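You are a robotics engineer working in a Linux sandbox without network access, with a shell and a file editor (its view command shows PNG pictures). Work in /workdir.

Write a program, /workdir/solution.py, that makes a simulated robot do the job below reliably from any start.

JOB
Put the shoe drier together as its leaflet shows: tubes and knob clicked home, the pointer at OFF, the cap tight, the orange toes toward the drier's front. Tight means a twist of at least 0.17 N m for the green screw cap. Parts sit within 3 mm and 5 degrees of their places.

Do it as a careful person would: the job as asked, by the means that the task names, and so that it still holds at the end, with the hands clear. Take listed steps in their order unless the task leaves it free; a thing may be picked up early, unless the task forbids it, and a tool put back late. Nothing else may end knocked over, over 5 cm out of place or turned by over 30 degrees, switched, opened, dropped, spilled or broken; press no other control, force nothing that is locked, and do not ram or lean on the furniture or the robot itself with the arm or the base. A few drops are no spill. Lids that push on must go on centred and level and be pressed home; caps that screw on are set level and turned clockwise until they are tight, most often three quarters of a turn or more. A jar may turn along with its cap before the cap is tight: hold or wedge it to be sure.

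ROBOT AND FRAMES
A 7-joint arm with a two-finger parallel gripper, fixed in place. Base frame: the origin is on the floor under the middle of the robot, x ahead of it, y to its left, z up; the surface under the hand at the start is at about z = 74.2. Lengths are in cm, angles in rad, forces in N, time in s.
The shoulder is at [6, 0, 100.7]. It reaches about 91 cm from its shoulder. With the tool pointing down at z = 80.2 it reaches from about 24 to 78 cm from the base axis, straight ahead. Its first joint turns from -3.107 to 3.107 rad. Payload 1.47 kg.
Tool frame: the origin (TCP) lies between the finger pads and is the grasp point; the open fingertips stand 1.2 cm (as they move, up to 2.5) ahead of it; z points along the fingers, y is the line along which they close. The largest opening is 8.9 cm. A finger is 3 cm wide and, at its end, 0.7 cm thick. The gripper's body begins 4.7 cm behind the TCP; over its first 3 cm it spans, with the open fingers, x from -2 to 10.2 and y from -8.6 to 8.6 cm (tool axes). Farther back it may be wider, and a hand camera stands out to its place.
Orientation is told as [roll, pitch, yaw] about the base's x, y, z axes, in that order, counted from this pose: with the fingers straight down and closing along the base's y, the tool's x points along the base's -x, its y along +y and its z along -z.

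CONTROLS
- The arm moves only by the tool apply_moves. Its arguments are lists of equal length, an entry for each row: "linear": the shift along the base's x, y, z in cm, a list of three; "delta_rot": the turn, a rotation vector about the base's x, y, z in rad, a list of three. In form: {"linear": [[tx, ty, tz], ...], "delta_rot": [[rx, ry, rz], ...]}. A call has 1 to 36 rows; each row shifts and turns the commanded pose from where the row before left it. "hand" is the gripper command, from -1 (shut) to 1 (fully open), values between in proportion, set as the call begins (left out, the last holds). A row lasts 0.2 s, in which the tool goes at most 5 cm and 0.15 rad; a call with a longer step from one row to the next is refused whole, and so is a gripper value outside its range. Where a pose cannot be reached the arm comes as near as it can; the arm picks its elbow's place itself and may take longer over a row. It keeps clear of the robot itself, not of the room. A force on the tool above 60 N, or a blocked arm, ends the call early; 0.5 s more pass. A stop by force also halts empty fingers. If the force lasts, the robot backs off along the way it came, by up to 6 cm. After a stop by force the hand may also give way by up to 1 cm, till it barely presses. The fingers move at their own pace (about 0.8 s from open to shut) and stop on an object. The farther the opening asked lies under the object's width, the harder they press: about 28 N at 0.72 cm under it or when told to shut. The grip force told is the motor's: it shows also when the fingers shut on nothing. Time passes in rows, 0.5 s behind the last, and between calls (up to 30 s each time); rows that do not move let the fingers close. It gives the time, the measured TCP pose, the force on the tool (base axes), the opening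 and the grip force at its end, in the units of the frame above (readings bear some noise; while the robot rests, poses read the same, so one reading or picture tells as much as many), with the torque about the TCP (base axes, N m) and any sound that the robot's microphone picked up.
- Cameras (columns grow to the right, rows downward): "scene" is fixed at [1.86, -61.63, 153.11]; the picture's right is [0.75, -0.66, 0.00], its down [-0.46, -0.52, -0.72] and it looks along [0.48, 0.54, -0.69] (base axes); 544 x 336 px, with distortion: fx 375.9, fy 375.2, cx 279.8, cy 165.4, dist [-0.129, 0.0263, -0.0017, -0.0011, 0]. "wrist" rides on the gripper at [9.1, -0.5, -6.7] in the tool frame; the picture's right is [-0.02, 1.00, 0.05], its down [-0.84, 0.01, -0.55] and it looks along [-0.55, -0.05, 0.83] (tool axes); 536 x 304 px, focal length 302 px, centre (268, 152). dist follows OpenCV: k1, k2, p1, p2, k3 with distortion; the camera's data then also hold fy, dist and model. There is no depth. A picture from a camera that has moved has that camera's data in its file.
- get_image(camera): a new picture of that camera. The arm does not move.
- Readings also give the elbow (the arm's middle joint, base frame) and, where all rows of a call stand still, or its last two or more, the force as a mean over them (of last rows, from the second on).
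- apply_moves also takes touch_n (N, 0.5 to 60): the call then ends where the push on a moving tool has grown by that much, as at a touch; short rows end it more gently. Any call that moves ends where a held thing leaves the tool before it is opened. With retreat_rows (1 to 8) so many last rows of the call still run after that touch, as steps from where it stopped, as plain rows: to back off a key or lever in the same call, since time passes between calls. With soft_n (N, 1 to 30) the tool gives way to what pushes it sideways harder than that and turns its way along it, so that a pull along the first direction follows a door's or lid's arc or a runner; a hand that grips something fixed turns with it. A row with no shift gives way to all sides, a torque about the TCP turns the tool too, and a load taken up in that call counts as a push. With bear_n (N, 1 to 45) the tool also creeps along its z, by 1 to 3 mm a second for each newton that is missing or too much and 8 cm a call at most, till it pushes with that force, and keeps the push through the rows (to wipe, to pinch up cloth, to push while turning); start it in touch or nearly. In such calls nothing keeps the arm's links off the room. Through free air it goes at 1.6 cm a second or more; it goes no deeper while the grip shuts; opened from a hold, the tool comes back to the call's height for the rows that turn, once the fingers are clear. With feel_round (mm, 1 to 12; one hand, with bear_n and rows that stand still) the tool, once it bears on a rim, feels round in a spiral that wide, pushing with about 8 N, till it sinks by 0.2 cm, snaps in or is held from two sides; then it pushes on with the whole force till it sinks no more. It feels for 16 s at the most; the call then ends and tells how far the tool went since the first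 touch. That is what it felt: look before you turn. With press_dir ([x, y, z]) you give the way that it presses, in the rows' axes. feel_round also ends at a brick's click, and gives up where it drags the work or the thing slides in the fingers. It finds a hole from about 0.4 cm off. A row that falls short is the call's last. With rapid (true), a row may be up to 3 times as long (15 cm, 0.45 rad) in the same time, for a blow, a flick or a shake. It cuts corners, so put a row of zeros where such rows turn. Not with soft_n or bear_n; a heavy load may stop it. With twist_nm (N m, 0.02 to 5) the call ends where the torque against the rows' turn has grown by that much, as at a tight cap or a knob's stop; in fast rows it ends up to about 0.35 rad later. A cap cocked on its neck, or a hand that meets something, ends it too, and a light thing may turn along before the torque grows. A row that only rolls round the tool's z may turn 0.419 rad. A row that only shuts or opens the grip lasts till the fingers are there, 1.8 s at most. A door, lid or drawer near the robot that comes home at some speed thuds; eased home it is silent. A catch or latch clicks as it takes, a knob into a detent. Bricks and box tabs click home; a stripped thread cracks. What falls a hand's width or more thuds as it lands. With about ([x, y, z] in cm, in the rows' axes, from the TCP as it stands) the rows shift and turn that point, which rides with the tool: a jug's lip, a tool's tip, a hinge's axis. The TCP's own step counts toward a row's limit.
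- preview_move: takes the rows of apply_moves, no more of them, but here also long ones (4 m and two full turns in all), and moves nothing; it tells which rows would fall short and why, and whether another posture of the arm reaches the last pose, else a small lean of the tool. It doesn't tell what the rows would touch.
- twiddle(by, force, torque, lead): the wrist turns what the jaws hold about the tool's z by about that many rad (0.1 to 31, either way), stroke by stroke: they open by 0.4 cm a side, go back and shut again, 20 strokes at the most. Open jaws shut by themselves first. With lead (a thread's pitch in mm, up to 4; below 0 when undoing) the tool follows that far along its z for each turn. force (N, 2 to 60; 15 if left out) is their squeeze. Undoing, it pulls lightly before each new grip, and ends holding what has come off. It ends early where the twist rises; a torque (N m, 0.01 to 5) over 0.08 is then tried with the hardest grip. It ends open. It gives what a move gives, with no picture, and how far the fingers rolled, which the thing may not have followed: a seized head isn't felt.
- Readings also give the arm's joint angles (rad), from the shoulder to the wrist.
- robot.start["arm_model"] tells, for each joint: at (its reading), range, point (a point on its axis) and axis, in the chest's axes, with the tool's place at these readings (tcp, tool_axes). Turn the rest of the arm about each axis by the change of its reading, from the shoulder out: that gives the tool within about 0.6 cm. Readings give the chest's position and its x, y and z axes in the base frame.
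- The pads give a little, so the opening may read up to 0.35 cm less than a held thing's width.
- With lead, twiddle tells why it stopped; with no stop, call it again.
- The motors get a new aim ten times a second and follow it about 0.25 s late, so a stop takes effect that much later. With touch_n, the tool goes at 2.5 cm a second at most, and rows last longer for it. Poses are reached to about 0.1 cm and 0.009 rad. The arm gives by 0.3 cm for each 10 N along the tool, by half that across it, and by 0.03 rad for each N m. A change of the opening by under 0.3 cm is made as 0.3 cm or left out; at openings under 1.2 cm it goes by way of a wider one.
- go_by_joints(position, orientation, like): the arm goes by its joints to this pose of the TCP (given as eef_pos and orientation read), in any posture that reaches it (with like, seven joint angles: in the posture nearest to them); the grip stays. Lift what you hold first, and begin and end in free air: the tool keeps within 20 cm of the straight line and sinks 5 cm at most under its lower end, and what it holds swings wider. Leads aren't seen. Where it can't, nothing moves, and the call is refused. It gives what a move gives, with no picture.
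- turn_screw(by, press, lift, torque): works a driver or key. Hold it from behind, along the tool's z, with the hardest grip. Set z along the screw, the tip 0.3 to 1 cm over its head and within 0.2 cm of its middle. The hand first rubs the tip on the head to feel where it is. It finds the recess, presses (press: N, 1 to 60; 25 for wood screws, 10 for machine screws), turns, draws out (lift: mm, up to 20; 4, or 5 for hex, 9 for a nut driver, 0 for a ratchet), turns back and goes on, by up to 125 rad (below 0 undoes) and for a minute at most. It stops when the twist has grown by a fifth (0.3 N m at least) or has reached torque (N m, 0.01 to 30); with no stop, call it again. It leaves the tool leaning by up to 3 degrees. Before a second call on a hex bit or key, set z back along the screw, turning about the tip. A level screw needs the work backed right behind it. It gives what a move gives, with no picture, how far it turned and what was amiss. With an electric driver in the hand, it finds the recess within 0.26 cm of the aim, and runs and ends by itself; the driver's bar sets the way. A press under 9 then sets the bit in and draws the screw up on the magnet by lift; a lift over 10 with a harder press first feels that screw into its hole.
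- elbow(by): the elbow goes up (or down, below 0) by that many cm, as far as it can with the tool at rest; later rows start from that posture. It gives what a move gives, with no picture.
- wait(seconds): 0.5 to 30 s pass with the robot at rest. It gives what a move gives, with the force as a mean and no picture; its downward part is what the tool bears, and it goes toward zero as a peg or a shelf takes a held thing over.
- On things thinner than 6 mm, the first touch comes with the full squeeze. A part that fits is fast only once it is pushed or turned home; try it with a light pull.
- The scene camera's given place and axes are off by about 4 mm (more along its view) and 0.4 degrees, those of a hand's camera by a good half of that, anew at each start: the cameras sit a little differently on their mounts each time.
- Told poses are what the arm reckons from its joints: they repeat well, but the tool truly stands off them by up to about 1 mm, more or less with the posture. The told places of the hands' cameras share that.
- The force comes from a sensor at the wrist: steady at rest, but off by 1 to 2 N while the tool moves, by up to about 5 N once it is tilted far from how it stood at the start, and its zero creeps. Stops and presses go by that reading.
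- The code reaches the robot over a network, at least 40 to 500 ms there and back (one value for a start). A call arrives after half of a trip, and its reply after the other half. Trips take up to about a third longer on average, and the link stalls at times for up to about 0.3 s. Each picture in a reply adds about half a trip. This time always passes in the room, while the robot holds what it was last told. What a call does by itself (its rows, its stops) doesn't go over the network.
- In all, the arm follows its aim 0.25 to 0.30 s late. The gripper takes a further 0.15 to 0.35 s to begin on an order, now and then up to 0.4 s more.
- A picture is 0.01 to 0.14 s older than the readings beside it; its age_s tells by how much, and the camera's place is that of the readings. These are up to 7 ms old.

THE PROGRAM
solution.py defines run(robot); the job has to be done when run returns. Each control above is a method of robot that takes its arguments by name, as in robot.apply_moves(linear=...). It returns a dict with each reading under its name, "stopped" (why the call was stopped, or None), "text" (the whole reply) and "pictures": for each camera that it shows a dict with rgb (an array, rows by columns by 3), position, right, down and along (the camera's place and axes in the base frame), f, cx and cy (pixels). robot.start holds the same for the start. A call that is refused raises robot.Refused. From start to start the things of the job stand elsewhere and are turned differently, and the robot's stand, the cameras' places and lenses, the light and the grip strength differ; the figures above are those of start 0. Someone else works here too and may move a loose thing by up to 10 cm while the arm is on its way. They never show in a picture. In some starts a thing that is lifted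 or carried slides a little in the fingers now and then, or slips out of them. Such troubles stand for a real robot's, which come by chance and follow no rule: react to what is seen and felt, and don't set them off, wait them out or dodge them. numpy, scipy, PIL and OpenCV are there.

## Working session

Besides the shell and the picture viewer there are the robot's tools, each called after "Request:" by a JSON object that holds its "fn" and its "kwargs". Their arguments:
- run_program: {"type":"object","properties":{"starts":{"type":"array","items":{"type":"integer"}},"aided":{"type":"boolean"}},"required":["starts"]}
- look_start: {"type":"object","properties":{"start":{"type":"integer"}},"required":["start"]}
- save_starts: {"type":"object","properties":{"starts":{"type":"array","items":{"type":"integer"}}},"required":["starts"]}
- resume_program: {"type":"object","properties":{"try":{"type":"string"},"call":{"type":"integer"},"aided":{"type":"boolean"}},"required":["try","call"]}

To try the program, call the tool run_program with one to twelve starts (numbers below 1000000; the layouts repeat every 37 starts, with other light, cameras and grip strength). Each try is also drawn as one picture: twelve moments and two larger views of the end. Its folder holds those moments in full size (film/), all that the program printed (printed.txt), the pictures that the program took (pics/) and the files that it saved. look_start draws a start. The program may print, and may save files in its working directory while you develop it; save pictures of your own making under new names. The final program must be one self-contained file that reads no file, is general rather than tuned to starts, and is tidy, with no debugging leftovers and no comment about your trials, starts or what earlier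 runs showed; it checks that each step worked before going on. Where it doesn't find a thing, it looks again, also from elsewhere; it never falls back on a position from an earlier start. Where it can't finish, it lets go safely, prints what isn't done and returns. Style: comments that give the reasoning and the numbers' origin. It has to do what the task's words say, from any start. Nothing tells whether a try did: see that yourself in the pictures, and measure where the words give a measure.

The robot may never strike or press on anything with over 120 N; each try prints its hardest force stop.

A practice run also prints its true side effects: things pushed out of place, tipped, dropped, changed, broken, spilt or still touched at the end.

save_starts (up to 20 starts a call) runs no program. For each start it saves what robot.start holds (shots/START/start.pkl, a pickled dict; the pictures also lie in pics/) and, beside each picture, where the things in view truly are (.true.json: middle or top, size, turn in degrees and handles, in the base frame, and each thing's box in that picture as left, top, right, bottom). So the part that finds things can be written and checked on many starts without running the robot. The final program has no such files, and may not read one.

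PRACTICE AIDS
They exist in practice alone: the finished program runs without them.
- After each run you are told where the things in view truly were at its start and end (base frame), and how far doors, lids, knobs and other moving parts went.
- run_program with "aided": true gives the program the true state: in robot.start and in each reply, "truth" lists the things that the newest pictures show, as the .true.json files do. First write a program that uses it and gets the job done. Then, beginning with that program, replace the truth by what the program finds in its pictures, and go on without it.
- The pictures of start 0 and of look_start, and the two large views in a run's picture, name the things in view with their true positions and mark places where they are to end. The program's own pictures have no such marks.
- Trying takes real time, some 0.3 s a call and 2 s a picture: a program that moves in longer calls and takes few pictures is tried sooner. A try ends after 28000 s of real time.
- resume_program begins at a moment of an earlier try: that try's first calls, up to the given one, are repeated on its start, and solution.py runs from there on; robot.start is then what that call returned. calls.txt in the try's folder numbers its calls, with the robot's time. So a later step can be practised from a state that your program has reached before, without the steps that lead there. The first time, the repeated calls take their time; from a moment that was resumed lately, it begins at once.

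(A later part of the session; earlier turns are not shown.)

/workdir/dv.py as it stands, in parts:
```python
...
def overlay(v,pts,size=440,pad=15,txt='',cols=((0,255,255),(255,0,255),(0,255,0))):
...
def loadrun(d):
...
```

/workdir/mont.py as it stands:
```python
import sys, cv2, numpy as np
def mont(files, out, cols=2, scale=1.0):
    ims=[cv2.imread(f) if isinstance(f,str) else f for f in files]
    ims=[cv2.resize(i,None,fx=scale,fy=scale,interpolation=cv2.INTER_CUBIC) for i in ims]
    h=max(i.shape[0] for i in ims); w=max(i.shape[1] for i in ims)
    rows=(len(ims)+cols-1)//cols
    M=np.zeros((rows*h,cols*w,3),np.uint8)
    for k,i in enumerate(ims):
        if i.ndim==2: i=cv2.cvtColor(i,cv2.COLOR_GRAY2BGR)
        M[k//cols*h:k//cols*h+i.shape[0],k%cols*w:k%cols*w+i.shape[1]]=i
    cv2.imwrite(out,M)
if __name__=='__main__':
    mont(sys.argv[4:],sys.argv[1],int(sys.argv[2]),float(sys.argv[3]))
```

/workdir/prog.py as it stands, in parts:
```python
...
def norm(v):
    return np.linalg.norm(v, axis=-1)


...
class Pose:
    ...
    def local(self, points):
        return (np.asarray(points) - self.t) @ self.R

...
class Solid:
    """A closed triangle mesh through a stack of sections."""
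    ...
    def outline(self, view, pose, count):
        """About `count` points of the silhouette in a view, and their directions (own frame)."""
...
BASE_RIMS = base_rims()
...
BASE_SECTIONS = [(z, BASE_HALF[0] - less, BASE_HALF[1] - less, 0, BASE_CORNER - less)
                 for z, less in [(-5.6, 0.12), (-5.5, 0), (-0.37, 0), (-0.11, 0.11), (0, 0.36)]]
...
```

Request:
{"fn": "run_program", "kwargs": {"starts": [157,158,159,160,161,162,163,164,165,166,167,168]}}

```text
start 157: the program ran to its end; ended at 759 s after 481 calls; force stops 0; side effects: none; picture: runs/031_start157/film.png
truly, at the start (base frame, cm): shoe drier base middle [51.5, -4.5, 76.8], turned -103.0 degrees; orange shoe nozzle middle [71.9, 19.3, 77.5], turned 156.0 degrees; blue glove nozzle middle [52.8, 39.6, 77.3], turned 142.0 degrees; orange shoe nozzle middle [36.9, 1.3, 77.5], turned -28.0 degrees; blue glove nozzle middle [37.7, -44.6, 77.3], turned -126.0 degrees; air filter middle [33.7, -25.1, 77.1], turned 84.0 degrees; cedar scent block middle [31.8, 32.4, 75.0], turned 139.0 degrees; long air tube middle [51.0, -37.6, 81.3], turned -96.0 degrees; short air tube middle [56.7, 15.3, 78.7], turned 78.0 degrees; long air tube middle [58.8, 25.6, 81.3], turned -102.0 degrees; short air tube middle [52.2, -27.1, 78.7], turned -99.0 degrees; green screw cap middle [36.5, 21.2, 76.6], turned -143.0 degrees; black timer knob middle [32.5, -37.0, 76.1], turned -19.0 degrees; packing insert middle [42.0, -31.3, 74.1], turned -96.0 degrees; shoe drier leaflet middle [80.3, -11.1, 86.3], turned -91.0 degrees; card box lid flap middle [60.1, -53.8, 73.2], turned to 0.0 degrees (shut 90.0, open 0.0)
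truly, at the end (base frame, cm): shoe drier base middle [51.5, -4.6, 76.8], turned -103.0 degrees; orange shoe nozzle middle [55.7, 0.6, 94.4], turned -103.0 degrees; blue glove nozzle middle [50.6, 5.6, 88.9], turned -103.0 degrees; orange shoe nozzle middle [53.0, -11.0, 94.4], turned -103.0 degrees; blue glove nozzle middle [46.2, -13.3, 88.9], turned -103.0 degrees; air filter middle [55.6, -5.5, 78.4], turned 77.0 degrees; long air tube middle [54.3, -11.3, 84.3], turned -103.0 degrees; short air tube middle [46.2, -13.3, 81.6], turned 77.0 degrees; long air tube middle [56.9, 0.2, 84.3], turned -103.0 degrees; short air tube middle [50.6, 5.6, 81.6], turned -103.0 degrees; green screw cap middle [48.9, -0.8, 80.9], turned -17.0 degrees; black timer knob middle [47.5, -6.8, 80.4], turned -102.0 degrees
truly, parts that move: card box lid flap turns from 90 (shut) to 0 (open) degrees: 0 at the start, 0 to 0 on the way, 0 at the end; card box left lid wing turns from 90 (shut) to 0 (open) degrees: 0 at the start, 0 to 0 on the way, 0 at the end; card box left back ear turns from 90 (shut) to 0 (open) degrees: 0 at the start, 0 to 0 on the way, 0 at the end
cedar: it is no longer where it was seen
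The shoe drier is put together.

start 158: the program ran to its end; ended at 724 s after 437 calls; force stops 0; side effects: none; picture: runs/031_start158/film.png
truly, at the start (base frame, cm): shoe drier base middle [40.3, 46.1, 78.6], turned -71.0 degrees; orange shoe nozzle middle [32.9, 29.4, 79.3], turned -22.0 degrees; blue glove nozzle middle [7.1, 39.6, 79.1], turned -33.0 degrees; orange shoe nozzle middle [27.8, 21.7, 79.3], turned 80.0 degrees; blue glove nozzle middle [62.7, 38.9, 79.1], turned 67.0 degrees; air filter middle [6.0, 61.4, 78.9], turned 124.0 degrees; cedar scent block middle [16.6, 32.5, 76.8], turned 167.0 degrees; long air tube middle [59.8, 28.4, 83.0], turned 126.0 degrees; short air tube middle [65.9, 20.0, 80.4], turned 126.0 degrees; long air tube middle [27.1, 63.0, 83.0], turned 124.0 degrees; short air tube middle [21.3, 71.6, 80.4], turned 124.0 degrees; green screw cap middle [50.9, 7.1, 78.4], turned -71.0 degrees; black timer knob middle [13.5, 51.1, 77.9], turned -91.0 degrees; packing insert middle [55.2, 18.5, 75.9], turned -54.0 degrees; packing insert middle [16.2, 62.0, 75.9], turned -56.0 degrees; shoe drier leaflet middle [57.9, 67.1, 88.2], turned -49.0 degrees
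truly, at the end (base frame, cm): shoe drier base middle [40.2, 46.1, 78.6], turned -70.0 degrees; orange shoe nozzle middle [41.0, 52.6, 96.0], turned -71.0 degrees; blue glove nozzle middle [34.1, 54.1, 90.5], turned 110.0 degrees; orange shoe nozzle middle [44.9, 41.6, 96.0], turned -71.0 degrees; blue glove nozzle middle [40.5, 36.1, 90.5], turned 109.0 degrees; air filter middle [44.2, 47.5, 80.2], turned 110.0 degrees; long air tube middle [46.1, 42.0, 85.9], turned 110.0 degrees; short air tube middle [34.1, 54.1, 83.3], turned -70.0 degrees; long air tube middle [42.2, 53.0, 85.9], turned 110.0 degrees; short air tube middle [40.5, 36.0, 83.3], turned 110.0 degrees; green screw cap middle [36.1, 47.8, 82.6], turned -152.0 degrees; black timer knob middle [38.1, 42.1, 82.1], turned -70.0 degrees
truly, parts that move: card box lid flap turns from 90 (shut) to 0 (open) degrees: 0 at the start, 0 to 0 on the way, 0 at the end; card box left lid wing turns from 90 (shut) to 0 (open) degrees: 0 at the start, 0 to 0 on the way, 0 at the end; card box left back ear turns from 90 (shut) to 0 (open) degrees: 0 at the start, 0 to 0 on the way, 0 at the end
The shoe drier is put together.

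start 159: the program ran to its end; ended at 773 s after 436 calls; force stops 0; side effects: none; picture: runs/031_start159/film.png
truly, at the start (base frame, cm): shoe drier base middle [52.7, 3.0, 78.4], turned -95.0 degrees; orange shoe nozzle middle [38.6, 11.6, 79.1], turned -37.0 degrees; blue glove nozzle middle [67.3, 3.3, 78.8], turned 77.0 degrees; orange shoe nozzle middle [23.4, -26.0, 79.1], turned -51.0 degrees; blue glove nozzle middle [33.4, 2.0, 78.8], turned 7.0 degrees; air filter middle [39.4, -18.2, 78.7], turned 79.0 degrees; cedar scent block middle [27.5, 11.3, 76.4], turned 11.0 degrees; long air tube middle [55.5, 26.2, 82.9], turned 84.0 degrees; short air tube middle [56.2, -32.4, 80.2], turned -99.0 degrees; long air tube middle [58.2, -21.8, 82.9], turned 79.0 degrees; short air tube middle [56.6, 36.9, 80.2], turned -98.0 degrees; green screw cap middle [36.5, 30.5, 78.2], turned 157.0 degrees; black timer knob middle [37.2, -25.9, 77.6], turned -25.0 degrees; packing insert middle [47.4, -25.3, 75.6], turned -101.0 degrees; shoe drier leaflet middle [83.1, 2.5, 87.8], turned -96.0 degrees
truly, at the end (base frame, cm): shoe drier base middle [52.6, 3.0, 78.4], turned -94.0 degrees; orange shoe nozzle middle [56.1, 8.8, 96.4], turned -95.0 degrees; blue glove nozzle middle [48.7, -6.7, 90.7], turned -94.0 degrees; orange shoe nozzle middle [55.2, -3.2, 96.4], turned -94.0 degrees; blue glove nozzle middle [50.2, 13.2, 90.7], turned 86.0 degrees; air filter middle [56.9, 2.7, 80.0], turned 86.0 degrees; long air tube middle [56.5, -3.4, 86.0], turned 86.0 degrees; short air tube middle [50.1, 13.2, 83.3], turned 86.0 degrees; long air tube middle [57.4, 8.7, 86.0], turned 86.0 degrees; short air tube middle [48.6, -6.7,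 83.3], turned 86.0 degrees; green screw cap middle [49.4, 6.4, 82.5], turned -28.0 degrees; black timer knob middle [48.9, 0.1, 82.0], turned -93.0 degrees
truly, parts that move: card box left lid wing turns from 90 (shut) to 0 (open) degrees: 0 at the start, 0 to 0 on the way, 0 at the end; card box lid flap turns from 90 (shut) to 0 (open) degrees: 0 at the start, 0 to 0 on the way, 0 at the end; card box lid turns from 90 (shut) to 0 (open) degrees: 0 at the start, 0 to 0 on the way, 0 at the end
The shoe drier is put together.

start 160: the program ran to its end; ended at 854 s after 468 calls; force stops 0; side effects: none; picture: runs/031_start160/film.png
truly, at the start (base frame, cm): shoe drier base middle [42.2, 46.3, 78.4], turned -44.0 degrees; orange shoe nozzle middle [29.9, 29.4, 79.1], turned 79.0 degrees; blue glove nozzle middle [38.2, 32.8, 78.8], turned 176.0 degrees; orange shoe nozzle middle [68.7, 16.3, 79.1], turned -121.0 degrees; blue glove nozzle middle [66.5, 36.5, 78.8], turned 150.0 degrees; air filter middle [27.8, 63.8, 78.7], turned -42.0 degrees; cedar scent block middle [11.6, 74.4, 76.6], turned 171.0 degrees; long air tube middle [53.4, 10.9, 82.7], turned -45.0 degrees; short air tube middle [46.2, 18.2, 80.2], turned -45.0 degrees; long air tube middle [8.1, 57.1, 82.7], turned 138.0 degrees; short air tube middle [15.8, 50.3, 80.2], turned 138.0 degrees; green screw cap middle [60.4, 31.0, 78.2], turned 108.0 degrees; black timer knob middle [18.5, 69.1, 77.7], turned 118.0 degrees; packing insert middle [18.2, 60.7, 75.8], turned 138.0 degrees
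truly, at the end (base frame, cm): shoe drier base middle [42.1, 46.3, 78.4], turned -44.0 degrees; orange shoe nozzle middle [48.2, 44.3, 95.5], turned -44.0 degrees; blue glove nozzle middle [33.2, 50.6, 90.1], turned -44.0 degrees; orange shoe nozzle middle [39.9, 52.3, 95.5], turned -45.0 degrees; blue glove nozzle middle [46.8, 37.5, 90.1], turned 136.0 degrees; air filter middle [45.0, 49.2, 80.0], turned 136.0 degrees; long air tube middle [49.1, 45.2, 85.6], turned -44.0 degrees; short air tube middle [33.2, 50.6, 83.1], turned -44.0 degrees; long air tube middle [40.8, 53.2, 85.6], turned 136.0 degrees; short air tube middle [46.7, 37.5, 83.1], turned 136.0 degrees; green screw cap middle [37.7, 46.0, 82.4], turned -100.0 degrees; black timer knob middle [42.0, 41.8, 81.9], turned -45.0 degrees
truly, parts that move: card box lid flap turns from 90 (shut) to 0 (open) degrees: 0 at the start, 0 to 0 on the way, 0 at the end; card box left lid wing turns from 90 (shut) to 0 (open) degrees: 0 at the start, 0 to 0 on the way, 0 at the end; card box left back ear turns from 90 (shut) to 0 (open) degrees: 0 at the start, 0 to 0 on the way, 0 at the end
The shoe drier is put together.

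start 161: the program ran to its end; ended at 791 s after 441 calls; force stops 0; side effects: none; picture: runs/031_start161/film.png
truly, at the start (base frame, cm): shoe drier base middle [39.8, 42.1, 78.4], turned -26.0 degrees; orange shoe nozzle middle [24.0, 73.2, 79.1], turned 36.0 degrees; blue glove nozzle middle [6.1, 37.0, 78.8], turned -87.0 degrees; orange shoe nozzle middle [51.1, 18.3, 79.9], turned -22.0 degrees; blue glove nozzle middle [73.7, 31.9, 78.8], turned -90.0 degrees; air filter middle [48.1, 10.8, 78.6], turned 158.0 degrees; cedar scent block middle [16.6, 33.9, 76.5], turned 130.0 degrees; long air tube middle [64.6, 23.9, 82.8], turned -23.0 degrees; short air tube middle [23.7, 59.1, 80.2], turned 142.0 degrees; long air tube middle [55.0, 27.8, 82.8], turned 158.0 degrees; short air tube middle [15.5, 65.5, 80.2], turned -37.0 degrees; green screw cap middle [12.4, 41.9, 78.2], turned 152.0 degrees; black timer knob middle [56.9, 5.5, 77.7], turned 145.0 degrees; packing insert middle [56.2, 17.0, 75.7], turned -22.0 degrees; air freshener can middle [30.5, 22.6, 85.4], turned -48.0 degrees
truly, at the end (base frame, cm): shoe drier base middle [39.7, 42.1, 78.4], turned -26.0 degrees; orange shoe nozzle middle [46.2, 42.2, 95.7], turned -25.0 degrees; blue glove nozzle middle [29.8, 43.5, 90.3], turned -26.0 degrees; orange shoe nozzle middle [35.7, 47.2, 95.7], turned -26.0 degrees; blue glove nozzle middle [47.0, 35.2, 90.3], turned -26.0 degrees; air filter middle [41.5, 45.8, 79.9], turned 154.0 degrees; long air tube middle [46.8, 43.3, 85.7], turned -26.0 degrees; short air tube middle [29.8, 43.5, 83.1], turned 154.0 degrees; long air tube middle [36.3, 48.4, 85.7], turned 154.0 degrees; short air tube middle [47.0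, 35.1, 83.1], turned 154.0 degrees; green screw cap middle [35.6, 40.5, 82.4], turned 71.0 degrees; black timer knob middle [41.0, 37.8, 81.8], turned -26.0 degrees; air freshener can middle [30.5, 22.6, 85.4], turned -48.0 degrees
truly, parts that move: card box left lid wing turns from 90 (shut) to 0 (open) degrees: 0 at the start, 0 to 0 on the way, 0 at the end; card box left back ear turns from 90 (shut) to 0 (open) degrees: 0 at the start, 0 to 0 on the way, 0 at the end; card box lid flap turns from 90 (shut) to 0 (open) degrees: 0 at the start, 0 to 0 on the way, 0 at the end; card box lid turns from 90 (shut) to 0 (open) degrees: 0 at the start, 0 to 0 on the way, 0 at the end
The shoe drier is put together.

start 162: the program ran to its end; ended at 1099 s after 587 calls; force stops 0; side effects: none; picture: runs/031_start162/film.png
truly, at the start (base frame, cm): shoe drier base middle [54.8, 0.8, 78.0], turned -80.0 degrees; orange shoe nozzle middle [53.9, 48.1, 78.8], turned -68.0 degrees; blue glove nozzle middle [62.7, 47.6, 78.5], turned -5.0 degrees; orange shoe nozzle middle [41.1, 2.1, 78.8], turned -31.0 degrees; blue glove nozzle middle [67.2, -21.0, 78.5], turned -152.0 degrees; air filter middle [57.3, 25.6, 78.3], turned -91.0 degrees; cedar scent block middle [40.6, 45.9, 76.1], turned -113.0 degrees; long air tube middle [37.0, -31.4, 82.6], turned -92.0 degrees; short air tube middle [38.2, 25.8, 79.9], turned -90.0 degrees; long air tube middle [37.3, -20.6, 82.6], turned -92.0 degrees; short air tube middle [38.3, 36.6, 79.9], turned -91.0 degrees; green screw cap middle [57.6, -20.1, 77.8], turned 106.0 degrees; black timer knob middle [58.0, 34.9, 77.3], turned -71.0 degrees; packing insert middle [48.2, 31.1, 75.2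], turned 89.0 degrees; packing insert middle [47.1, -26.3, 75.2], turned 88.0 degrees; air freshener can middle [72.8, 37.8, 84.9], turned -71.0 degrees
truly, at the end (base frame, cm): shoe drier base middle [54.5, 0.7, 78.0], turned -79.0 degrees; orange shoe nozzle middle [56.3, 7.2, 96.0], turned -79.0 degrees; blue glove nozzle middle [53.2, -9.7, 90.4], turned -80.0 degrees; orange shoe nozzle middle [58.6, -4.7, 96.0], turned -79.0 degrees; blue glove nozzle middle [49.5, 9.8, 90.4], turned -79.0 degrees; air filter middle [58.7, 1.5, 79.6], turned -79.0 degrees; long air tube middle [59.9, -4.5, 85.6], turned -79.0 degrees; short air tube middle [49.5, 9.8, 82.9], turned -79.0 degrees; long air tube middle [57.6, 7.4, 85.6], turned 101.0 degrees; short air tube middle [53.2, -9.7, 82.9], turned 101.0 degrees; green screw cap middle [50.5, 3.1, 82.2], turned -98.0 degrees; black timer knob middle [51.7, -3.1, 81.6], turned -78.0 degrees
truly, parts that move: card box lid flap turns from 90 (shut) to 0 (open) degrees: 0 at the start, 0 to 0 on the way, 0 at the end; card box left lid wing turns from 90 (shut) to 0 (open) degrees: 0 at the start, 0 to 0 on the way, 0 at the end; card box left back ear turns from 90 (shut) to 0 (open) degrees: 0 at the start, 0 to 0 on the way, 0 at the end; card box lid turns from 90 (shut) to 0 (open) degrees: 0 at the start, 0 to 0 on the way, 0 at the end
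filter: the part slipped out of the fingers
knob: it is no longer where it was seen
The shoe drier is put together.

start 163: the program ran to its end; ended at 731 s after 463 calls; force stops 0; side effects: none; picture: runs/031_start163/film.png
truly, at the start (base frame, cm): shoe drier base middle [52.2, 16.8, 77.4], turned -97.0 degrees; orange shoe nozzle middle [33.0, 56.5, 78.1], turned -41.0 degrees; blue glove nozzle middle [60.6, 53.4, 77.8], turned 46.0 degrees; orange shoe nozzle middle [35.0, 8.5, 78.1], turned -177.0 degrees; blue glove nozzle middle [31.8, 0.7, 77.8], turned -52.0 degrees; air filter middle [40.2, -8.2, 77.7], turned 101.0 degrees; cedar scent block middle [38.2, 21.2, 75.8], turned 27.0 degrees; long air tube middle [45.7, 45.2, 81.5], turned 103.0 degrees; short air tube middle [58.5, -14.3, 79.1], turned -78.0 degrees; long air tube middle [47.9, 36.0, 81.5], turned 102.0 degrees; short air tube middle [56.7, -5.0, 79.1], turned -79.0 degrees; green screw cap middle [29.4, 31.6, 77.3], turned 69.0 degrees; black timer knob middle [42.4, -15.4, 76.8], turned -80.0 degrees; packing insert middle [49.0, -11.3, 75.0], turned -79.0 degrees; shoe drier leaflet middle [76.5, 19.8, 87.3], turned -81.0 degrees; laundry detergent middle [82.0, -16.5, 88.4], turned -110.0 degrees
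truly, at the end (base frame, cm): shoe drier base middle [52.1, 16.8, 77.4], turned -96.0 degrees; orange shoe nozzle middle [54.2, 11.2, 93.3], turned -96.0 degrees; blue glove nozzle middle [48.4, 8.4, 88.3], turned -97.0 degrees; orange shoe nozzle middle [55.3, 21.8, 93.3], turned -96.0 degrees; blue glove nozzle middle [50.2, 25.8, 88.3], turned 83.0 degrees; air filter middle [55.9, 16.4, 78.9], turned 84.0 degrees; long air tube middle [55.3, 11.1, 84.1], turned 84.0 degrees; short air tube middle [48.3, 8.4, 81.8], turned -96.0 degrees; long air tube middle [56.5, 21.7, 84.1], turned 84.0 degrees; short air tube middle [50.2, 25.8, 81.8], turned -96.0 degrees; green screw cap middle [49.4, 19.9, 81.1], turned -132.0 degrees; black timer knob middle [48.8, 14.4, 80.6], turned -95.0 degrees; shoe drier leaflet middle [76.5, 19.8, 87.3], turned -81.0 degrees; packing insert middle [38.3, 38.6, 75.0], turned -77.0 degrees
truly, parts that move: card box lid flap turns from 90 (shut) to 0 (open) degrees: 0 at the start, 0 to 0 on the way, 0 at the end; card box lid turns from 90 (shut) to 0 (open) degrees: 0 at the start, 0 to 0 on the way, 0 at the end; card box left lid wing turns from 90 (shut) to 0 (open) degrees: 0 at the start, 0 to 0 on the way, 0 at the end
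The shoe drier is put together.

start 164: the program ran to its end; ended at 1008 s after 573 calls; force stops 0; side effects: none; picture: runs/031_start164/film.png
truly, at the start (base frame, cm): shoe drier base middle [49.6, 5.7, 77.0], turned 77.0 degrees; orange shoe nozzle middle [73.3, 30.9, 77.7], turned -32.0 degrees; blue glove nozzle middle [31.4, 21.3, 77.4], turned 79.0 degrees; orange shoe nozzle middle [36.1, 1.8, 77.7], turned -180.0 degrees; blue glove nozzle middle [26.8, -21.1, 77.4], turned 160.0 degrees; air filter middle [41.9, -16.7, 77.3], turned 69.0 degrees; cedar scent block middle [75.5, 42.2, 75.1], turned 92.0 degrees; long air tube middle [58.8, 39.5, 81.4], turned 94.0 degrees; short air tube middle [59.6, 29.0, 78.8], turned -87.0 degrees; long air tube middle [59.4, -23.4, 81.4], turned 69.0 degrees; short air tube middle [55.6, -33.2, 78.8], turned 69.0 degrees; green screw cap middle [43.1, 25.9, 76.8], turned 152.0 degrees; black timer knob middle [36.8, -28.8, 76.3], turned -179.0 degrees; packing insert middle [49.5, 33.5, 74.3], turned -86.0 degrees
truly, at the end (base frame, cm): shoe drier base middle [49.6, 5.7, 77.0], turned 77.0 degrees; orange shoe nozzle middle [45.4, 0.7, 94.6], turned 77.0 degrees; blue glove nozzle middle [54.9, 14.5, 89.1], turned 77.0 degrees; orange shoe nozzle middle [48.1, 12.1, 94.6], turned 77.0 degrees; blue glove nozzle middle [50.5, -4.5, 89.1], turned 77.0 degrees; air filter middle [45.5, 6.7, 78.6], turned 77.0 degrees; long air tube middle [44.2, 0.9, 84.4], turned -103.0 degrees; short air tube middle [54.9, 14.5, 81.8], turned 77.0 degrees; long air tube middle [46.8, 12.4, 84.4], turned -103.0 degrees; short air tube middle [50.5, -4.4, 81.8], turned 77.0 degrees; green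 screw cap middle [52.2, 2.0, 81.1], turned 34.0 degrees; black timer knob middle [53.6, 8.0, 80.5], turned 77.0 degrees
truly, parts that move: card box lid flap turns from 90 (shut) to 0 (open) degrees: 0 at the start, 0 to 0 on the way, 0 at the end; card box left lid wing turns from 90 (shut) to 0 (open) degrees: 0 at the start, 0 to 0 on the way, 0 at the end
The shoe drier is put together.

start 165: the program ran to its end; ended at 1177 s after 610 calls; force stops 0; side effects: none; picture: runs/031_start165/film.png
truly, at the start (base frame, cm): shoe drier base middle [41.0, 42.3, 78.1], turned -56.0 degrees; orange shoe nozzle middle [0.7, 65.7, 78.8], turned -137.0 degrees; blue glove nozzle middle [30.7, 72.0, 78.6], turned 104.0 degrees; orange shoe nozzle middle [33.4, 25.0, 78.8], turned 67.0 degrees; blue glove nozzle middle [62.1, 36.6, 78.6], turned -49.0 degrees; air filter middle [45.5, 12.3, 78.4], turned 130.0 degrees; cedar scent block middle [2.9, 43.8, 76.3], turned -66.0 degrees; long air tube middle [18.6, 68.4, 82.6], turned 139.0 degrees; short air tube middle [26.7, 61.5, 80.0], turned 139.0 degrees; long air tube middle [59.9, 24.3, 82.6], turned 130.0 degrees; short air tube middle [66.7, 16.1, 80.0], turned 127.0 degrees; green screw cap middle [12.1, 46.5, 77.9], turned -47.0 degrees; black timer knob middle [50.1, 3.5, 77.4], turned 100.0 degrees; packing insert middle [16.3, 57.6, 75.4], turned -41.0 degrees
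truly, at the end (base frame, cm): shoe drier base middle [40.9, 42.3, 78.1], turned -56.0 degrees; orange shoe nozzle middle [40.0, 48.8, 95.8], turned -56.0 degrees; blue glove nozzle middle [43.7, 32.5, 90.3], turned -57.0 degrees; orange shoe nozzle middle [46.6, 39.0, 95.8], turned -56.0 degrees; blue glove nozzle middle [32.8, 48.6, 90.3], turned 124.0 degrees; air filter middle [44.4, 44.6, 79.9], turned 124.0 degrees; long air tube middle [47.7, 39.7, 85.6], turned 124.0 degrees; short air tube middle [43.7, 32.4, 82.9], turned 124.0 degrees; long air tube middle [41.1, 49.6, 85.6], turned 124.0 degrees; short air tube middle [32.8, 48.6, 82.9], turned -56.0 degrees; green screw cap middle [36.3, 42.9, 82.2], turned 47.0 degrees; black timer knob middle [39.8, 37.9, 81.7], turned -56.0 degrees
truly, parts that move: card box lid flap turns from 90 (shut) to 0 (open) degrees: 0 at the start, 0 to 0 on the way, 0 at the end; card box left lid wing turns from 90 (shut) to 0 (open) degrees: 0 at the start, 0 to 0 on the way, 0 at the end; card box left back ear turns from 90 (shut) to 0 (open) degrees: 0 at the start, 0 to 0 on the way, 0 at the end
orange nozzle: the part slipped out of the fingers
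The shoe drier is put together.

start 166: the program ran to its end; ended at 706 s after 428 calls; force stops 0; side effects: none; picture: runs/031_start166/film.png
truly, at the start (base frame, cm): shoe drier base middle [48.0, 14.6, 76.8], turned -111.0 degrees; orange shoe nozzle middle [27.7, 13.3, 77.4], turned 10.0 degrees; blue glove nozzle middle [60.7, 32.2, 77.2], turned 121.0 degrees; orange shoe nozzle middle [65.0, -17.0, 77.4], turned 155.0 degrees; blue glove nozzle middle [24.6, -8.8, 77.2], turned 169.0 degrees; air filter middle [35.9, -4.1, 77.1], turned 85.0 degrees; cedar scent block middle [36.0, 21.7, 75.1], turned -175.0 degrees; long air tube middle [44.1, 50.5, 80.9], turned 100.0 degrees; short air tube middle [52.1, -15.2, 78.5], turned -93.0 degrees; long air tube middle [45.8, 41.1, 80.9], turned 99.0 degrees; short air tube middle [52.9, -5.6, 78.5], turned -95.0 degrees; green screw cap middle [29.0, 39.2, 76.6], turned -23.0 degrees; black timer knob middle [35.8, -11.8, 76.1], turned -151.0 degrees; packing insert middle [43.7, -9.6, 74.3], turned -95.0 degrees
truly, at the end (base frame, cm): shoe drier base middle [48.0, 14.6, 76.8], turned -111.0 degrees; orange shoe nozzle middle [48.6, 8.6, 92.9], turned -111.0 degrees; blue glove nozzle middle [48.4, 24.0, 87.8], turned -111.0 degrees; orange shoe nozzle middle [52.4, 18.7, 92.9], turned -110.0 degrees; blue glove nozzle middle [42.2, 7.3, 87.8], turned 69.0 degrees; air filter middle [51.6, 13.3, 78.2], turned 69.0 degrees; long air tube middle [49.7, 8.2, 83.6], turned 69.0 degrees; short air tube middle [48.4, 24.0, 81.2], turned 70.0 degrees; long air tube middle [53.5, 18.3, 83.6], turned 69.0 degrees; short air tube middle [42.1, 7.4, 81.2], turned -111.0 degrees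; green screw cap middle [46.1, 18.3, 80.5], turned -129.0 degrees; black timer knob middle [44.1, 13.1, 80.0], turned -110.0 degrees
truly, parts that move: card box lid flap turns from 90 (shut) to 0 (open) degrees: 0 at the start, 0 to 0 on the way, 0 at the end; card box lid turns from 90 (shut) to 0 (open) degrees: 0 at the start, 0 to 0 on the way, 0 at the end; card box left lid wing turns from 90 (shut) to 0 (open) degrees: 0 at the start, 0 to 0 on the way, 0 at the end
The shoe drier is put together.

start 167: the program ran to its end; ended at 842 s after 472 calls; force stops 0; side effects: none; picture: runs/031_start167/film.png
truly, at the start (base frame, cm): shoe drier base middle [33.2, 45.4, 76.5], turned -139.0 degrees; orange shoe nozzle middle [20.7, 75.1, 77.1], turned 48.0 degrees; blue glove nozzle middle [18.7, 50.4, 76.9], turned 97.0 degrees; orange shoe nozzle middle [22.4, 32.9, 77.1], turned -19.0 degrees; blue glove nozzle middle [52.4, 47.0, 76.9], turned -108.0 degrees; air filter middle [45.3, 19.7, 76.7], turned 139.0 degrees; cedar scent block middle [1.9, 44.2, 74.8], turned -46.0 degrees; long air tube middle [14.1, 69.1, 80.4], turned -26.0 degrees; short air tube middle [5.8, 73.1, 78.1], turned -26.0 degrees; long air tube middle [55.8, 32.3, 80.4], turned 140.0 degrees; short air tube middle [62.9, 26.3, 78.1], turned 140.0 degrees; green screw cap middle [5.3, 53.5, 76.3], turned -48.0 degrees; black timer knob middle [52.3, 11.8, 75.8], turned 18.0 degrees; packing insert middle [53.9, 22.8, 74.1], turned -40.0 degrees
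truly, at the end (base frame, cm): shoe drier base middle [33.0, 45.3, 76.5], turned -138.0 degrees; orange shoe nozzle middle [30.8, 39.9, 91.9], turned -138.0 degrees; blue glove nozzle middle [24.8, 41.8, 87.0], turned -138.0 degrees; orange shoe nozzle middle [38.5, 46.9, 91.9], turned -137.0 degrees; blue glove nozzle middle [37.5, 53.1, 87.0], turned -138.0 degrees; air filter middle [35.4, 42.6, 77.9], turned -139.0 degrees; long air tube middle [39.3, 46.0, 83.0], turned -138.0 degrees; short air tube middle [24.8, 41.8, 80.7], turned 41.0 degrees; long air tube middle [31.6, 39.1, 83.0], turned -138.0 degrees; short air tube middle [37.5, 53.1, 80.7], turned -138.0 degrees; green screw cap middle [33.0, 49.3, 80.0], turned 101.0 degrees; black timer knob middle [29.0, 45.8, 79.6], turned -138.0 degrees
truly, parts that move: card box left lid wing turns from 90 (shut) to 0 (open) degrees: 0 at the start, 0 to 0 on the way, 0 at the end; card box left back ear turns from 90 (shut) to 0 (open) degrees: 0 at the start, 0 to 0 on the way, 0 at the end; card box lid flap turns from 90 (shut) to 0 (open) degrees: 0 at the start, 0 to 0 on the way, 0 at the end
The shoe drier is put together.

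start 168: the program ran to its end; ended at 742 s after 465 calls; force stops 0; side effects: none; picture: runs/031_start168/film.png
truly, at the start (base frame, cm): shoe drier base middle [41.9, 34.9, 76.7], turned -44.0 degrees; orange shoe nozzle middle [18.0, 74.0, 77.3], turned -105.0 degrees; blue glove nozzle middle [50.6, 44.7, 77.1], turned 140.0 degrees; orange shoe nozzle middle [25.5, 36.2, 77.3], turned 175.0 degrees; blue glove nozzle middle [42.6, -1.6, 77.1], turned 27.0 degrees; air filter middle [9.8, 51.0, 77.0], turned 123.0 degrees; cedar scent block middle [35.7, 59.7, 75.0], turned 125.0 degrees; long air tube middle [62.8, 14.1, 80.7], turned 124.0 degrees; short air tube middle [23.9, 60.1, 78.3], turned -58.0 degrees; long air tube middle [57.5, 21.9, 80.7], turned -55.0 degrees; short air tube middle [29.0, 52.1, 78.3], turned 123.0 degrees; green screw cap middle [46.8, 6.7, 76.5], turned -141.0 degrees; black timer knob middle [13.9, 44.7, 76.1], turned -124.0 degrees; packing insert middle [19.1, 51.4, 74.3], turned -57.0 degrees; laundry detergent middle [-6.5, 75.4, 87.6], turned 54.0 degrees
truly, at the end (base frame, cm): shoe drier base middle [41.8, 34.9, 76.7], turned -44.0 degrees; orange shoe nozzle middle [47.5, 33.1, 92.5], turned -44.0 degrees; blue glove nozzle middle [33.6, 38.9, 87.5], turned -44.0 degrees; orange shoe nozzle middle [39.8, 40.4, 92.5], turned -44.0 degrees; blue glove nozzle middle [46.1, 26.7, 87.5], turned -44.0 degrees; air filter middle [44.5, 37.6, 78.1], turned -44.0 degrees; long air tube middle [40.7, 41.3, 83.4], turned -44.0 degrees; short air tube middle [46.1, 26.7, 81.0], turned 136.0 degrees; long air tube middle [48.3, 33.9, 83.4], turned -44.0 degrees; short air tube middle [33.6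, 38.9, 81.0], turned 136.0 degrees; green screw cap middle [37.7, 34.6, 80.4], turned 126.0 degrees; black timer knob middle [41.7, 30.8, 79.9], turned -44.0 degrees
truly, parts that move: card box lid flap turns from 90 (shut) to 0 (open) degrees: 0 at the start, 0 to 0 on the way, 0 at the end; card box left lid wing turns from 90 (shut) to 0 (open) degrees: 0 at the start, 0 to 0 on the way, 0 at the end; card box left back ear turns from 90 (shut) to 0 (open) degrees: 0 at the start, 0 to 0 on the way, 0 at the end; card box lid turns from 90 (shut) to 0 (open) degrees: 0 at the start, 0 to 0 on the way, 0 at the end
The shoe drier is put together.
```

```bash
cd /workdir && python3 st.py 031; awk '/# PLAN filter/,/# PLAN knob/' runs/031_start165/trace.txt | tail -32 | cut -c1-175
```

```text
start157 ced:refit-0.06/0.2 T! kno:base0.68 kno:base0.65 p1.4 p0.3 tw22:[0.19 0.17 0.74] top0.03 sho:sinks2 blu:grip0.47 blu:grip0.47 cpu77 ora:sinks2
start158 fil:slid0.6 fil:sinks2 p0.5 p0.0 tw17:[0.13 0.31 0.75] top0.04 cap:sinks2 ora:seat0.56 cpu48
start159 fil:sinks2 p0.5 p1.0 tw22:[0.24 0.24 0.66] top-0.02 lon:sinks2 cpu48 ora:sinks2
start160 ced:stage c2.0 l8 fil:sinks3 p-0.6 p-1.0 tw18:[0.18 0.18 0.49] top0.05 cap:sinks2 sho:sinks2 lon:sinks2 blu:grip0.48 blu:grip0.53 blu:slid2.4 blu:held0.95,-0.48,-0.05 cpu48
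start161 fil:sinks2 p0.4 p-0.2 tw25:[0.18 0.31 0.45] top0.13 sho:sinks2 lon:slid0.5 blu:grip0.46 blu:plan c1.8 l22 blu:grip0.73 blu:slid0.5 cpu47
start162 T! fil:stage c5.7 l45 fil:refit0.55/0.1 fil:sinks3 kno:refit0.26/0.2 T! kno:seat0.11 p0.9 p0.8 tw24:[0.24 0.22 0.53] top0.00 sho:sinks2 lon:slid0.6 blu:grip0.48 blu:plan c1.9 l22 blu:grip0.63 ora:held0.95,0.28,0.03 cpu341
start163 fil:sinks4 p1.4 p1.7 tw23:[0.24 0.29 0.68] top0.03 cap:sinks2 sho:sinks4 blu:grip0.48 blu:sinks2 blu:grip0.59 ora:sinks2 cpu48 ora:sinks2
start164 ced:stage c4.1 l30 fil:sinks2 kno:stage c4.4 l-15 p0.1 p-1.0 tw27:[0.16 0.27 0.62] top-0.02 sho:sinks2 lon:slid0.4 lon:sinks2 blu:slid0.4 blu:sinks14 blu:grip0.49 ora:plan c6.4 l30 ora:seat0.54 cpu52
start165 ced:sinks2 fil:sinks2 p0.0 p-0.5 tw25:[0.24 0.2  0.47] top-0.03 blu:grip0.54 T! ora:seat0.00 ora:stage c6.5 l-60 REF ora:stage c0.8 l-55 cpu127
start166 fil:sinks2 p0.8 p0.2 tw24:[0.25 0.44 0.71] top0.07 blu:grip0.47 blu:grip0.59 blu:slid0.4 blu:sinks2 ora:sinks2 cpu48
start167 ced:sinks2 p0.4 p0.0 tw24:[0.16 0.36 0.7 ] top-0.04 cap:sinks2 blu:sinks2 ora:held0.96,0.29,0.03 ora:seat0.41 ora:sinks5 ora:plan c2.5 l30 ora:seat0.62 cpu65 ora:sinks3
start168 fil:sinks3 p1.7 p0.0 p-0.3 tw24:[0.35 0.39 0.49] top0.06 sho:refit0.63/0.3 sho:sinks4 blu:slid2.8 blu:held0.88,-0.27,-0.03 ora:stage c3.7 l0 ora:held0.96,-0.10,-0.06 cpu54
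  75 apply {'hand': -1.0} t=146.0 p=[45.55, 12.43, 82.71] o=[0.005, -0.002, -2.449] F=[0.7, -0.4, 0.2] mF=[0.55, -0.47, 0.11] T=[0.08, 0.09, 0.0] w=1.28 j7=-0.38 ez=129.69  
# grip 0.053
  76 apply {} t=147.4 p=[45.53, 12.41, 85.59] o=[0.005, -0.002, -2.449] F=[0.3, -0.5, -0.3] mF=None T=[0.07, 0.04, 0.0] w=1.28 j7=-0.382 ez=130.1  
  77 go_by {} t=148.7 p=[45.6, 12.45, 91.23] o=[0.005, -0.002, -2.449] F=[0.4, -0.7, -0.3] mF=None T=[0.1, 0.05, 0.0] w=1.28 j7=-0.384 ez=130.39  
  78 go_by {} t=151.4 p=[45.54, 44.59, 91.23] o=[0.0, 0.004, -2.555] F=[0.5, -0.7, -0.2] mF=None T=[0.1, 0.07, 0.0] w=1.28 j7=0.267 ez=124.5  
  79 look[27]
# base 0.987 376 [0.075 0.046] 0.001
  80 apply {'touch_n': 3} t=156.7 p=[45.53, 44.86, 88.88] o=[0.0, 0.004, -2.555] F=[0.2, -0.4, -0.1] mF=None T=[0.06, 0.02, 0.0] w=1.28 j7=0.271 ez=123.91  
  81 look[28]
# base 0.964 350 [-0.004 -0.005] -0.000
  82 apply {} t=158.1 p=[45.63, 44.68, 88.84] o=[0.005, -0.009, -2.555] F=[0.3, -0.9, -0.4] mF=None T=[0.14, 0.04, 0.0] w=1.28 j7=0.271 ez=123.8  
  83 apply {'touch_n': 2.5} t=160.9 p=[45.6, 44.71, 88.23] o=[0.005, -0.009, -2.555] F=[0.5, -0.7, 0.2] mF=None T=[0.09, 0.08, 0.0] w=1.28 j7=0.272 ez=123.71 stopped in row 10
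# touch -0.021
  84 apply {} t=161.9 p=[45.57, 44.72, 88.91] o=[0.005, -0.007, -2.555] F=[0.7, -0.2, -0.5] mF=None T=[0.05, 0.08, -0.01] w=1.28 j7=0.272 ez=123.89  
# held [0.982 0.682] [-0.226  0.006] -0.025
  85 apply {} t=163.4 p=[44.52, 44.74, 88.7] o=[0.0, 0.026, -2.555] F=[0.8, -0.6, -0.4] mF=[0.7, -0.73, -0.52] T=[0.09, 0.11, 0.0] w=1.28 j7=0.291 ez=124.7  
  86 look[29]
# base 0.986 343 [ 0.014 -0.024] -0.000
  87 apply {'touch_n': 4} t=164.8 p=[44.48, 44.74, 88.55] o=[-0.003, 0.026, -2.555] F=[0.2, -0.8, -0.4] mF=None T=[0.15, 0.02, 0.02] w=1.28 j7=0.288 ez=124.7  
  88 apply {'touch_n': 5} t=167.1 p=[44.45, 44.7, 87.99] o=[-0.007, 0.026, -2.555] F=[0.2, -0.9, -0.2] mF=None T=[0.06, 0.1, 0.03] w=1.28 j7=0.284 ez=124.61 stopped in row 7: 
# sink -3.989 [-0.082 -0.066] 11
  89 apply {} t=168.5 p=[44.45, 44.69, 87.98] o=[-0.007, 0.026, -2.555] F=[-0.7, -2.1, 2.8] mF=[-0.69, -2.22, 2.76] T=[0.02, 0.14, 0.02] w=1.28 j7=0.284 ez=124.61  
  90 apply {} t=169.9 p=[44.45, 44.68, 87.82] o=[-0.007, 0.026, -2.555] F=[-1.0, -2.8, 4.2] mF=[-0.94, -2.75, 4.07] T=[0.02, 0.17, 0.0] w=1.28 j7=0.286 ez=124.58  
  91 apply {} t=171.4 p=[44.47, 44.67, 87.71] o=[-0.007, 0.026, -2.555] F=[-1.1, -2.7, 5.6] mF=[-1.11, -2.71, 5.38] T=[-0.06, 0.22, -0.01] w=1.28 j7=0.286 ez=124.51  
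  92 apply {'touch_n': 5} t=177.2 p=[44.49, 44.7, 84.16] o=[-0.007, 0.021, -2.555] F=[2.0, 0.8, -3.3] mF=None T=[0.02, 0.23, 0.0] w=1.28 j7=0.288 ez=123.61 stopped in row 25: 
# sink -0.159 [-0.086 -0.044] 11
  93 apply {'hand': -0.4876404494382022} t=179.5 p=[44.5, 44.7, 84.15] o=[-0.007, 0.019, -2.555] F=[0.6, -0.8, 0.0] mF=[0.59, -0.72, -0.27] T=[0.12, 0.1, 0.01] w=2.28 j7=0.288
  94 apply {} t=180.9 p=[44.42, 44.63, 87.06] o=[-0.005, 0.028, -2.555] F=[0.7, -0.7, -0.3] mF=None T=[0.1, 0.1, 0.01] w=2.28 j7=0.291 ez=124.52  
  95 look[30]
# base 0.989 351 [-0.03  0.01] 0.000
# in seat 1.000 [0.027 0.023 0.054]
# PLAN knob True 2.061 0.000 0.000
```

```bash
cd /workdir && grep -B2 -E "^# base 0\.[67]" runs/031_start157/trace.txt | cut -c1-120; grep -B3 -E "^# in seat 0\.[34]" runs/031_start167/trace.txt | cut -c1-120; awk '/# PLAN blue/{n++} n==1' runs/031_start164/trace.txt | grep -E "^#|look" | cut -c1-100 | head -50
```

```text
  158 apply {} t=265.4 p=[47.61, -6.71, 85.06] o=[-0.002, 0.0, 2.405] F=[0.2, 0.3, 0.0] mF=None T=[-0.04, 0.02, 0.0] w=4
  159 look[55]
# base 0.682 210 [ 0.023 -0.043] 0.001
# in seat 1.000 [ 0.063 -0.023 -0.05 ]
  160 look[56]
# base 0.648 199 [0.01  0.001] 0.000
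  429 apply {} t=775.3 p=[37.87, 47.4, 99.1] o=[0.0, -0.164, -0.829] F=[-0.2, 0.3, 0.0] mF=None T=[-0.05, -0.02, 0.0] w=
  430 look[77]
# base 0.959 210 [-0.004 -0.008] 0.001
# in seat 0.410
# PLAN blue nozzle True 0.275 0.000 0.000
  391 look[73]
# refit blue nozzle 0.949 [-0.045 -0.029  0.   ]
# grip 0.438
  398 look[74]
# base 1.000 157 [ 0.013 -0.069] 0.000
  400 look[75]
# base 0.986 140 [-0.028 -0.01 ] 0.001
# touch 0.075
# held [0.916 0.858] [ 0.013 -0.016] 0.007
  405 look[76]
# base 0.987 148 [-0.023  0.005] -0.001
# sink -0.321 [-0.017 -0.055] 11
# sink -0.311 [-0.004 -0.05 ] 11
# sink -0.311 [-0.013 -0.067] 18
# sink -0.311 [ 0.001 -0.095] 25
# sink -0.331 [-0.04  -0.089] 11
# sink -0.321 [-0.019 -0.105] 11
# sink -0.321 [-0.024 -0.002] 18
# sink -0.331 [-0.049 -0.076] 25
# sink -1.811 [ 0.021 -0.055] 11
# sink -0.360 [-0.056 -0.074] 11
# sink -0.351 [-0.059 -0.1  ] 11
# sink -0.311 [ 0.009 -0.014] 18
# sink -0.311 [ 0.001 -0.082] 25
  479 look[77]
# base 0.993 146 [0.017 0.022] 0.001
  481 look[78]
# base 0.993 143 [ 0.007 -0.016] -0.001
# touch 0.364
# held [0.893 0.815] [-0.003  0.014] -0.001
  486 look[79]
# base 0.993 150 [0.006 0.003] 0.001
# sink 0.021 [ 0.01  -0.027] 11
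  491 look[80]
# base 0.989 274 [ 0.019 -0.004] -0.000
# in seat 0.874
```

```bash
cd /workdir && cat > t67.py <<'E'
from dv import *
ims=[]
for d,i in (('031_start157',55),('031_start157',56),('031_start167',77)):
    R=loadrun(d); r=R[i]; v=r.v; body=Solid(BASE_SECTIONS,r.k,6)
    P=[r.base(BASE_RIMS[0]*r.k),r.base(body.outline(v,r.base,200)[0]),np.concatenate([p(k.outline(v,p,60)[0]) for k,p in r.parts if norm(r.base.local(p.t)[:2])<11])]
    ims.append(overlay(v,P,760,300))
mont(ims,'v/a.png',2,1.0)
E
python3 t67.py
```

```text
(no output)
```

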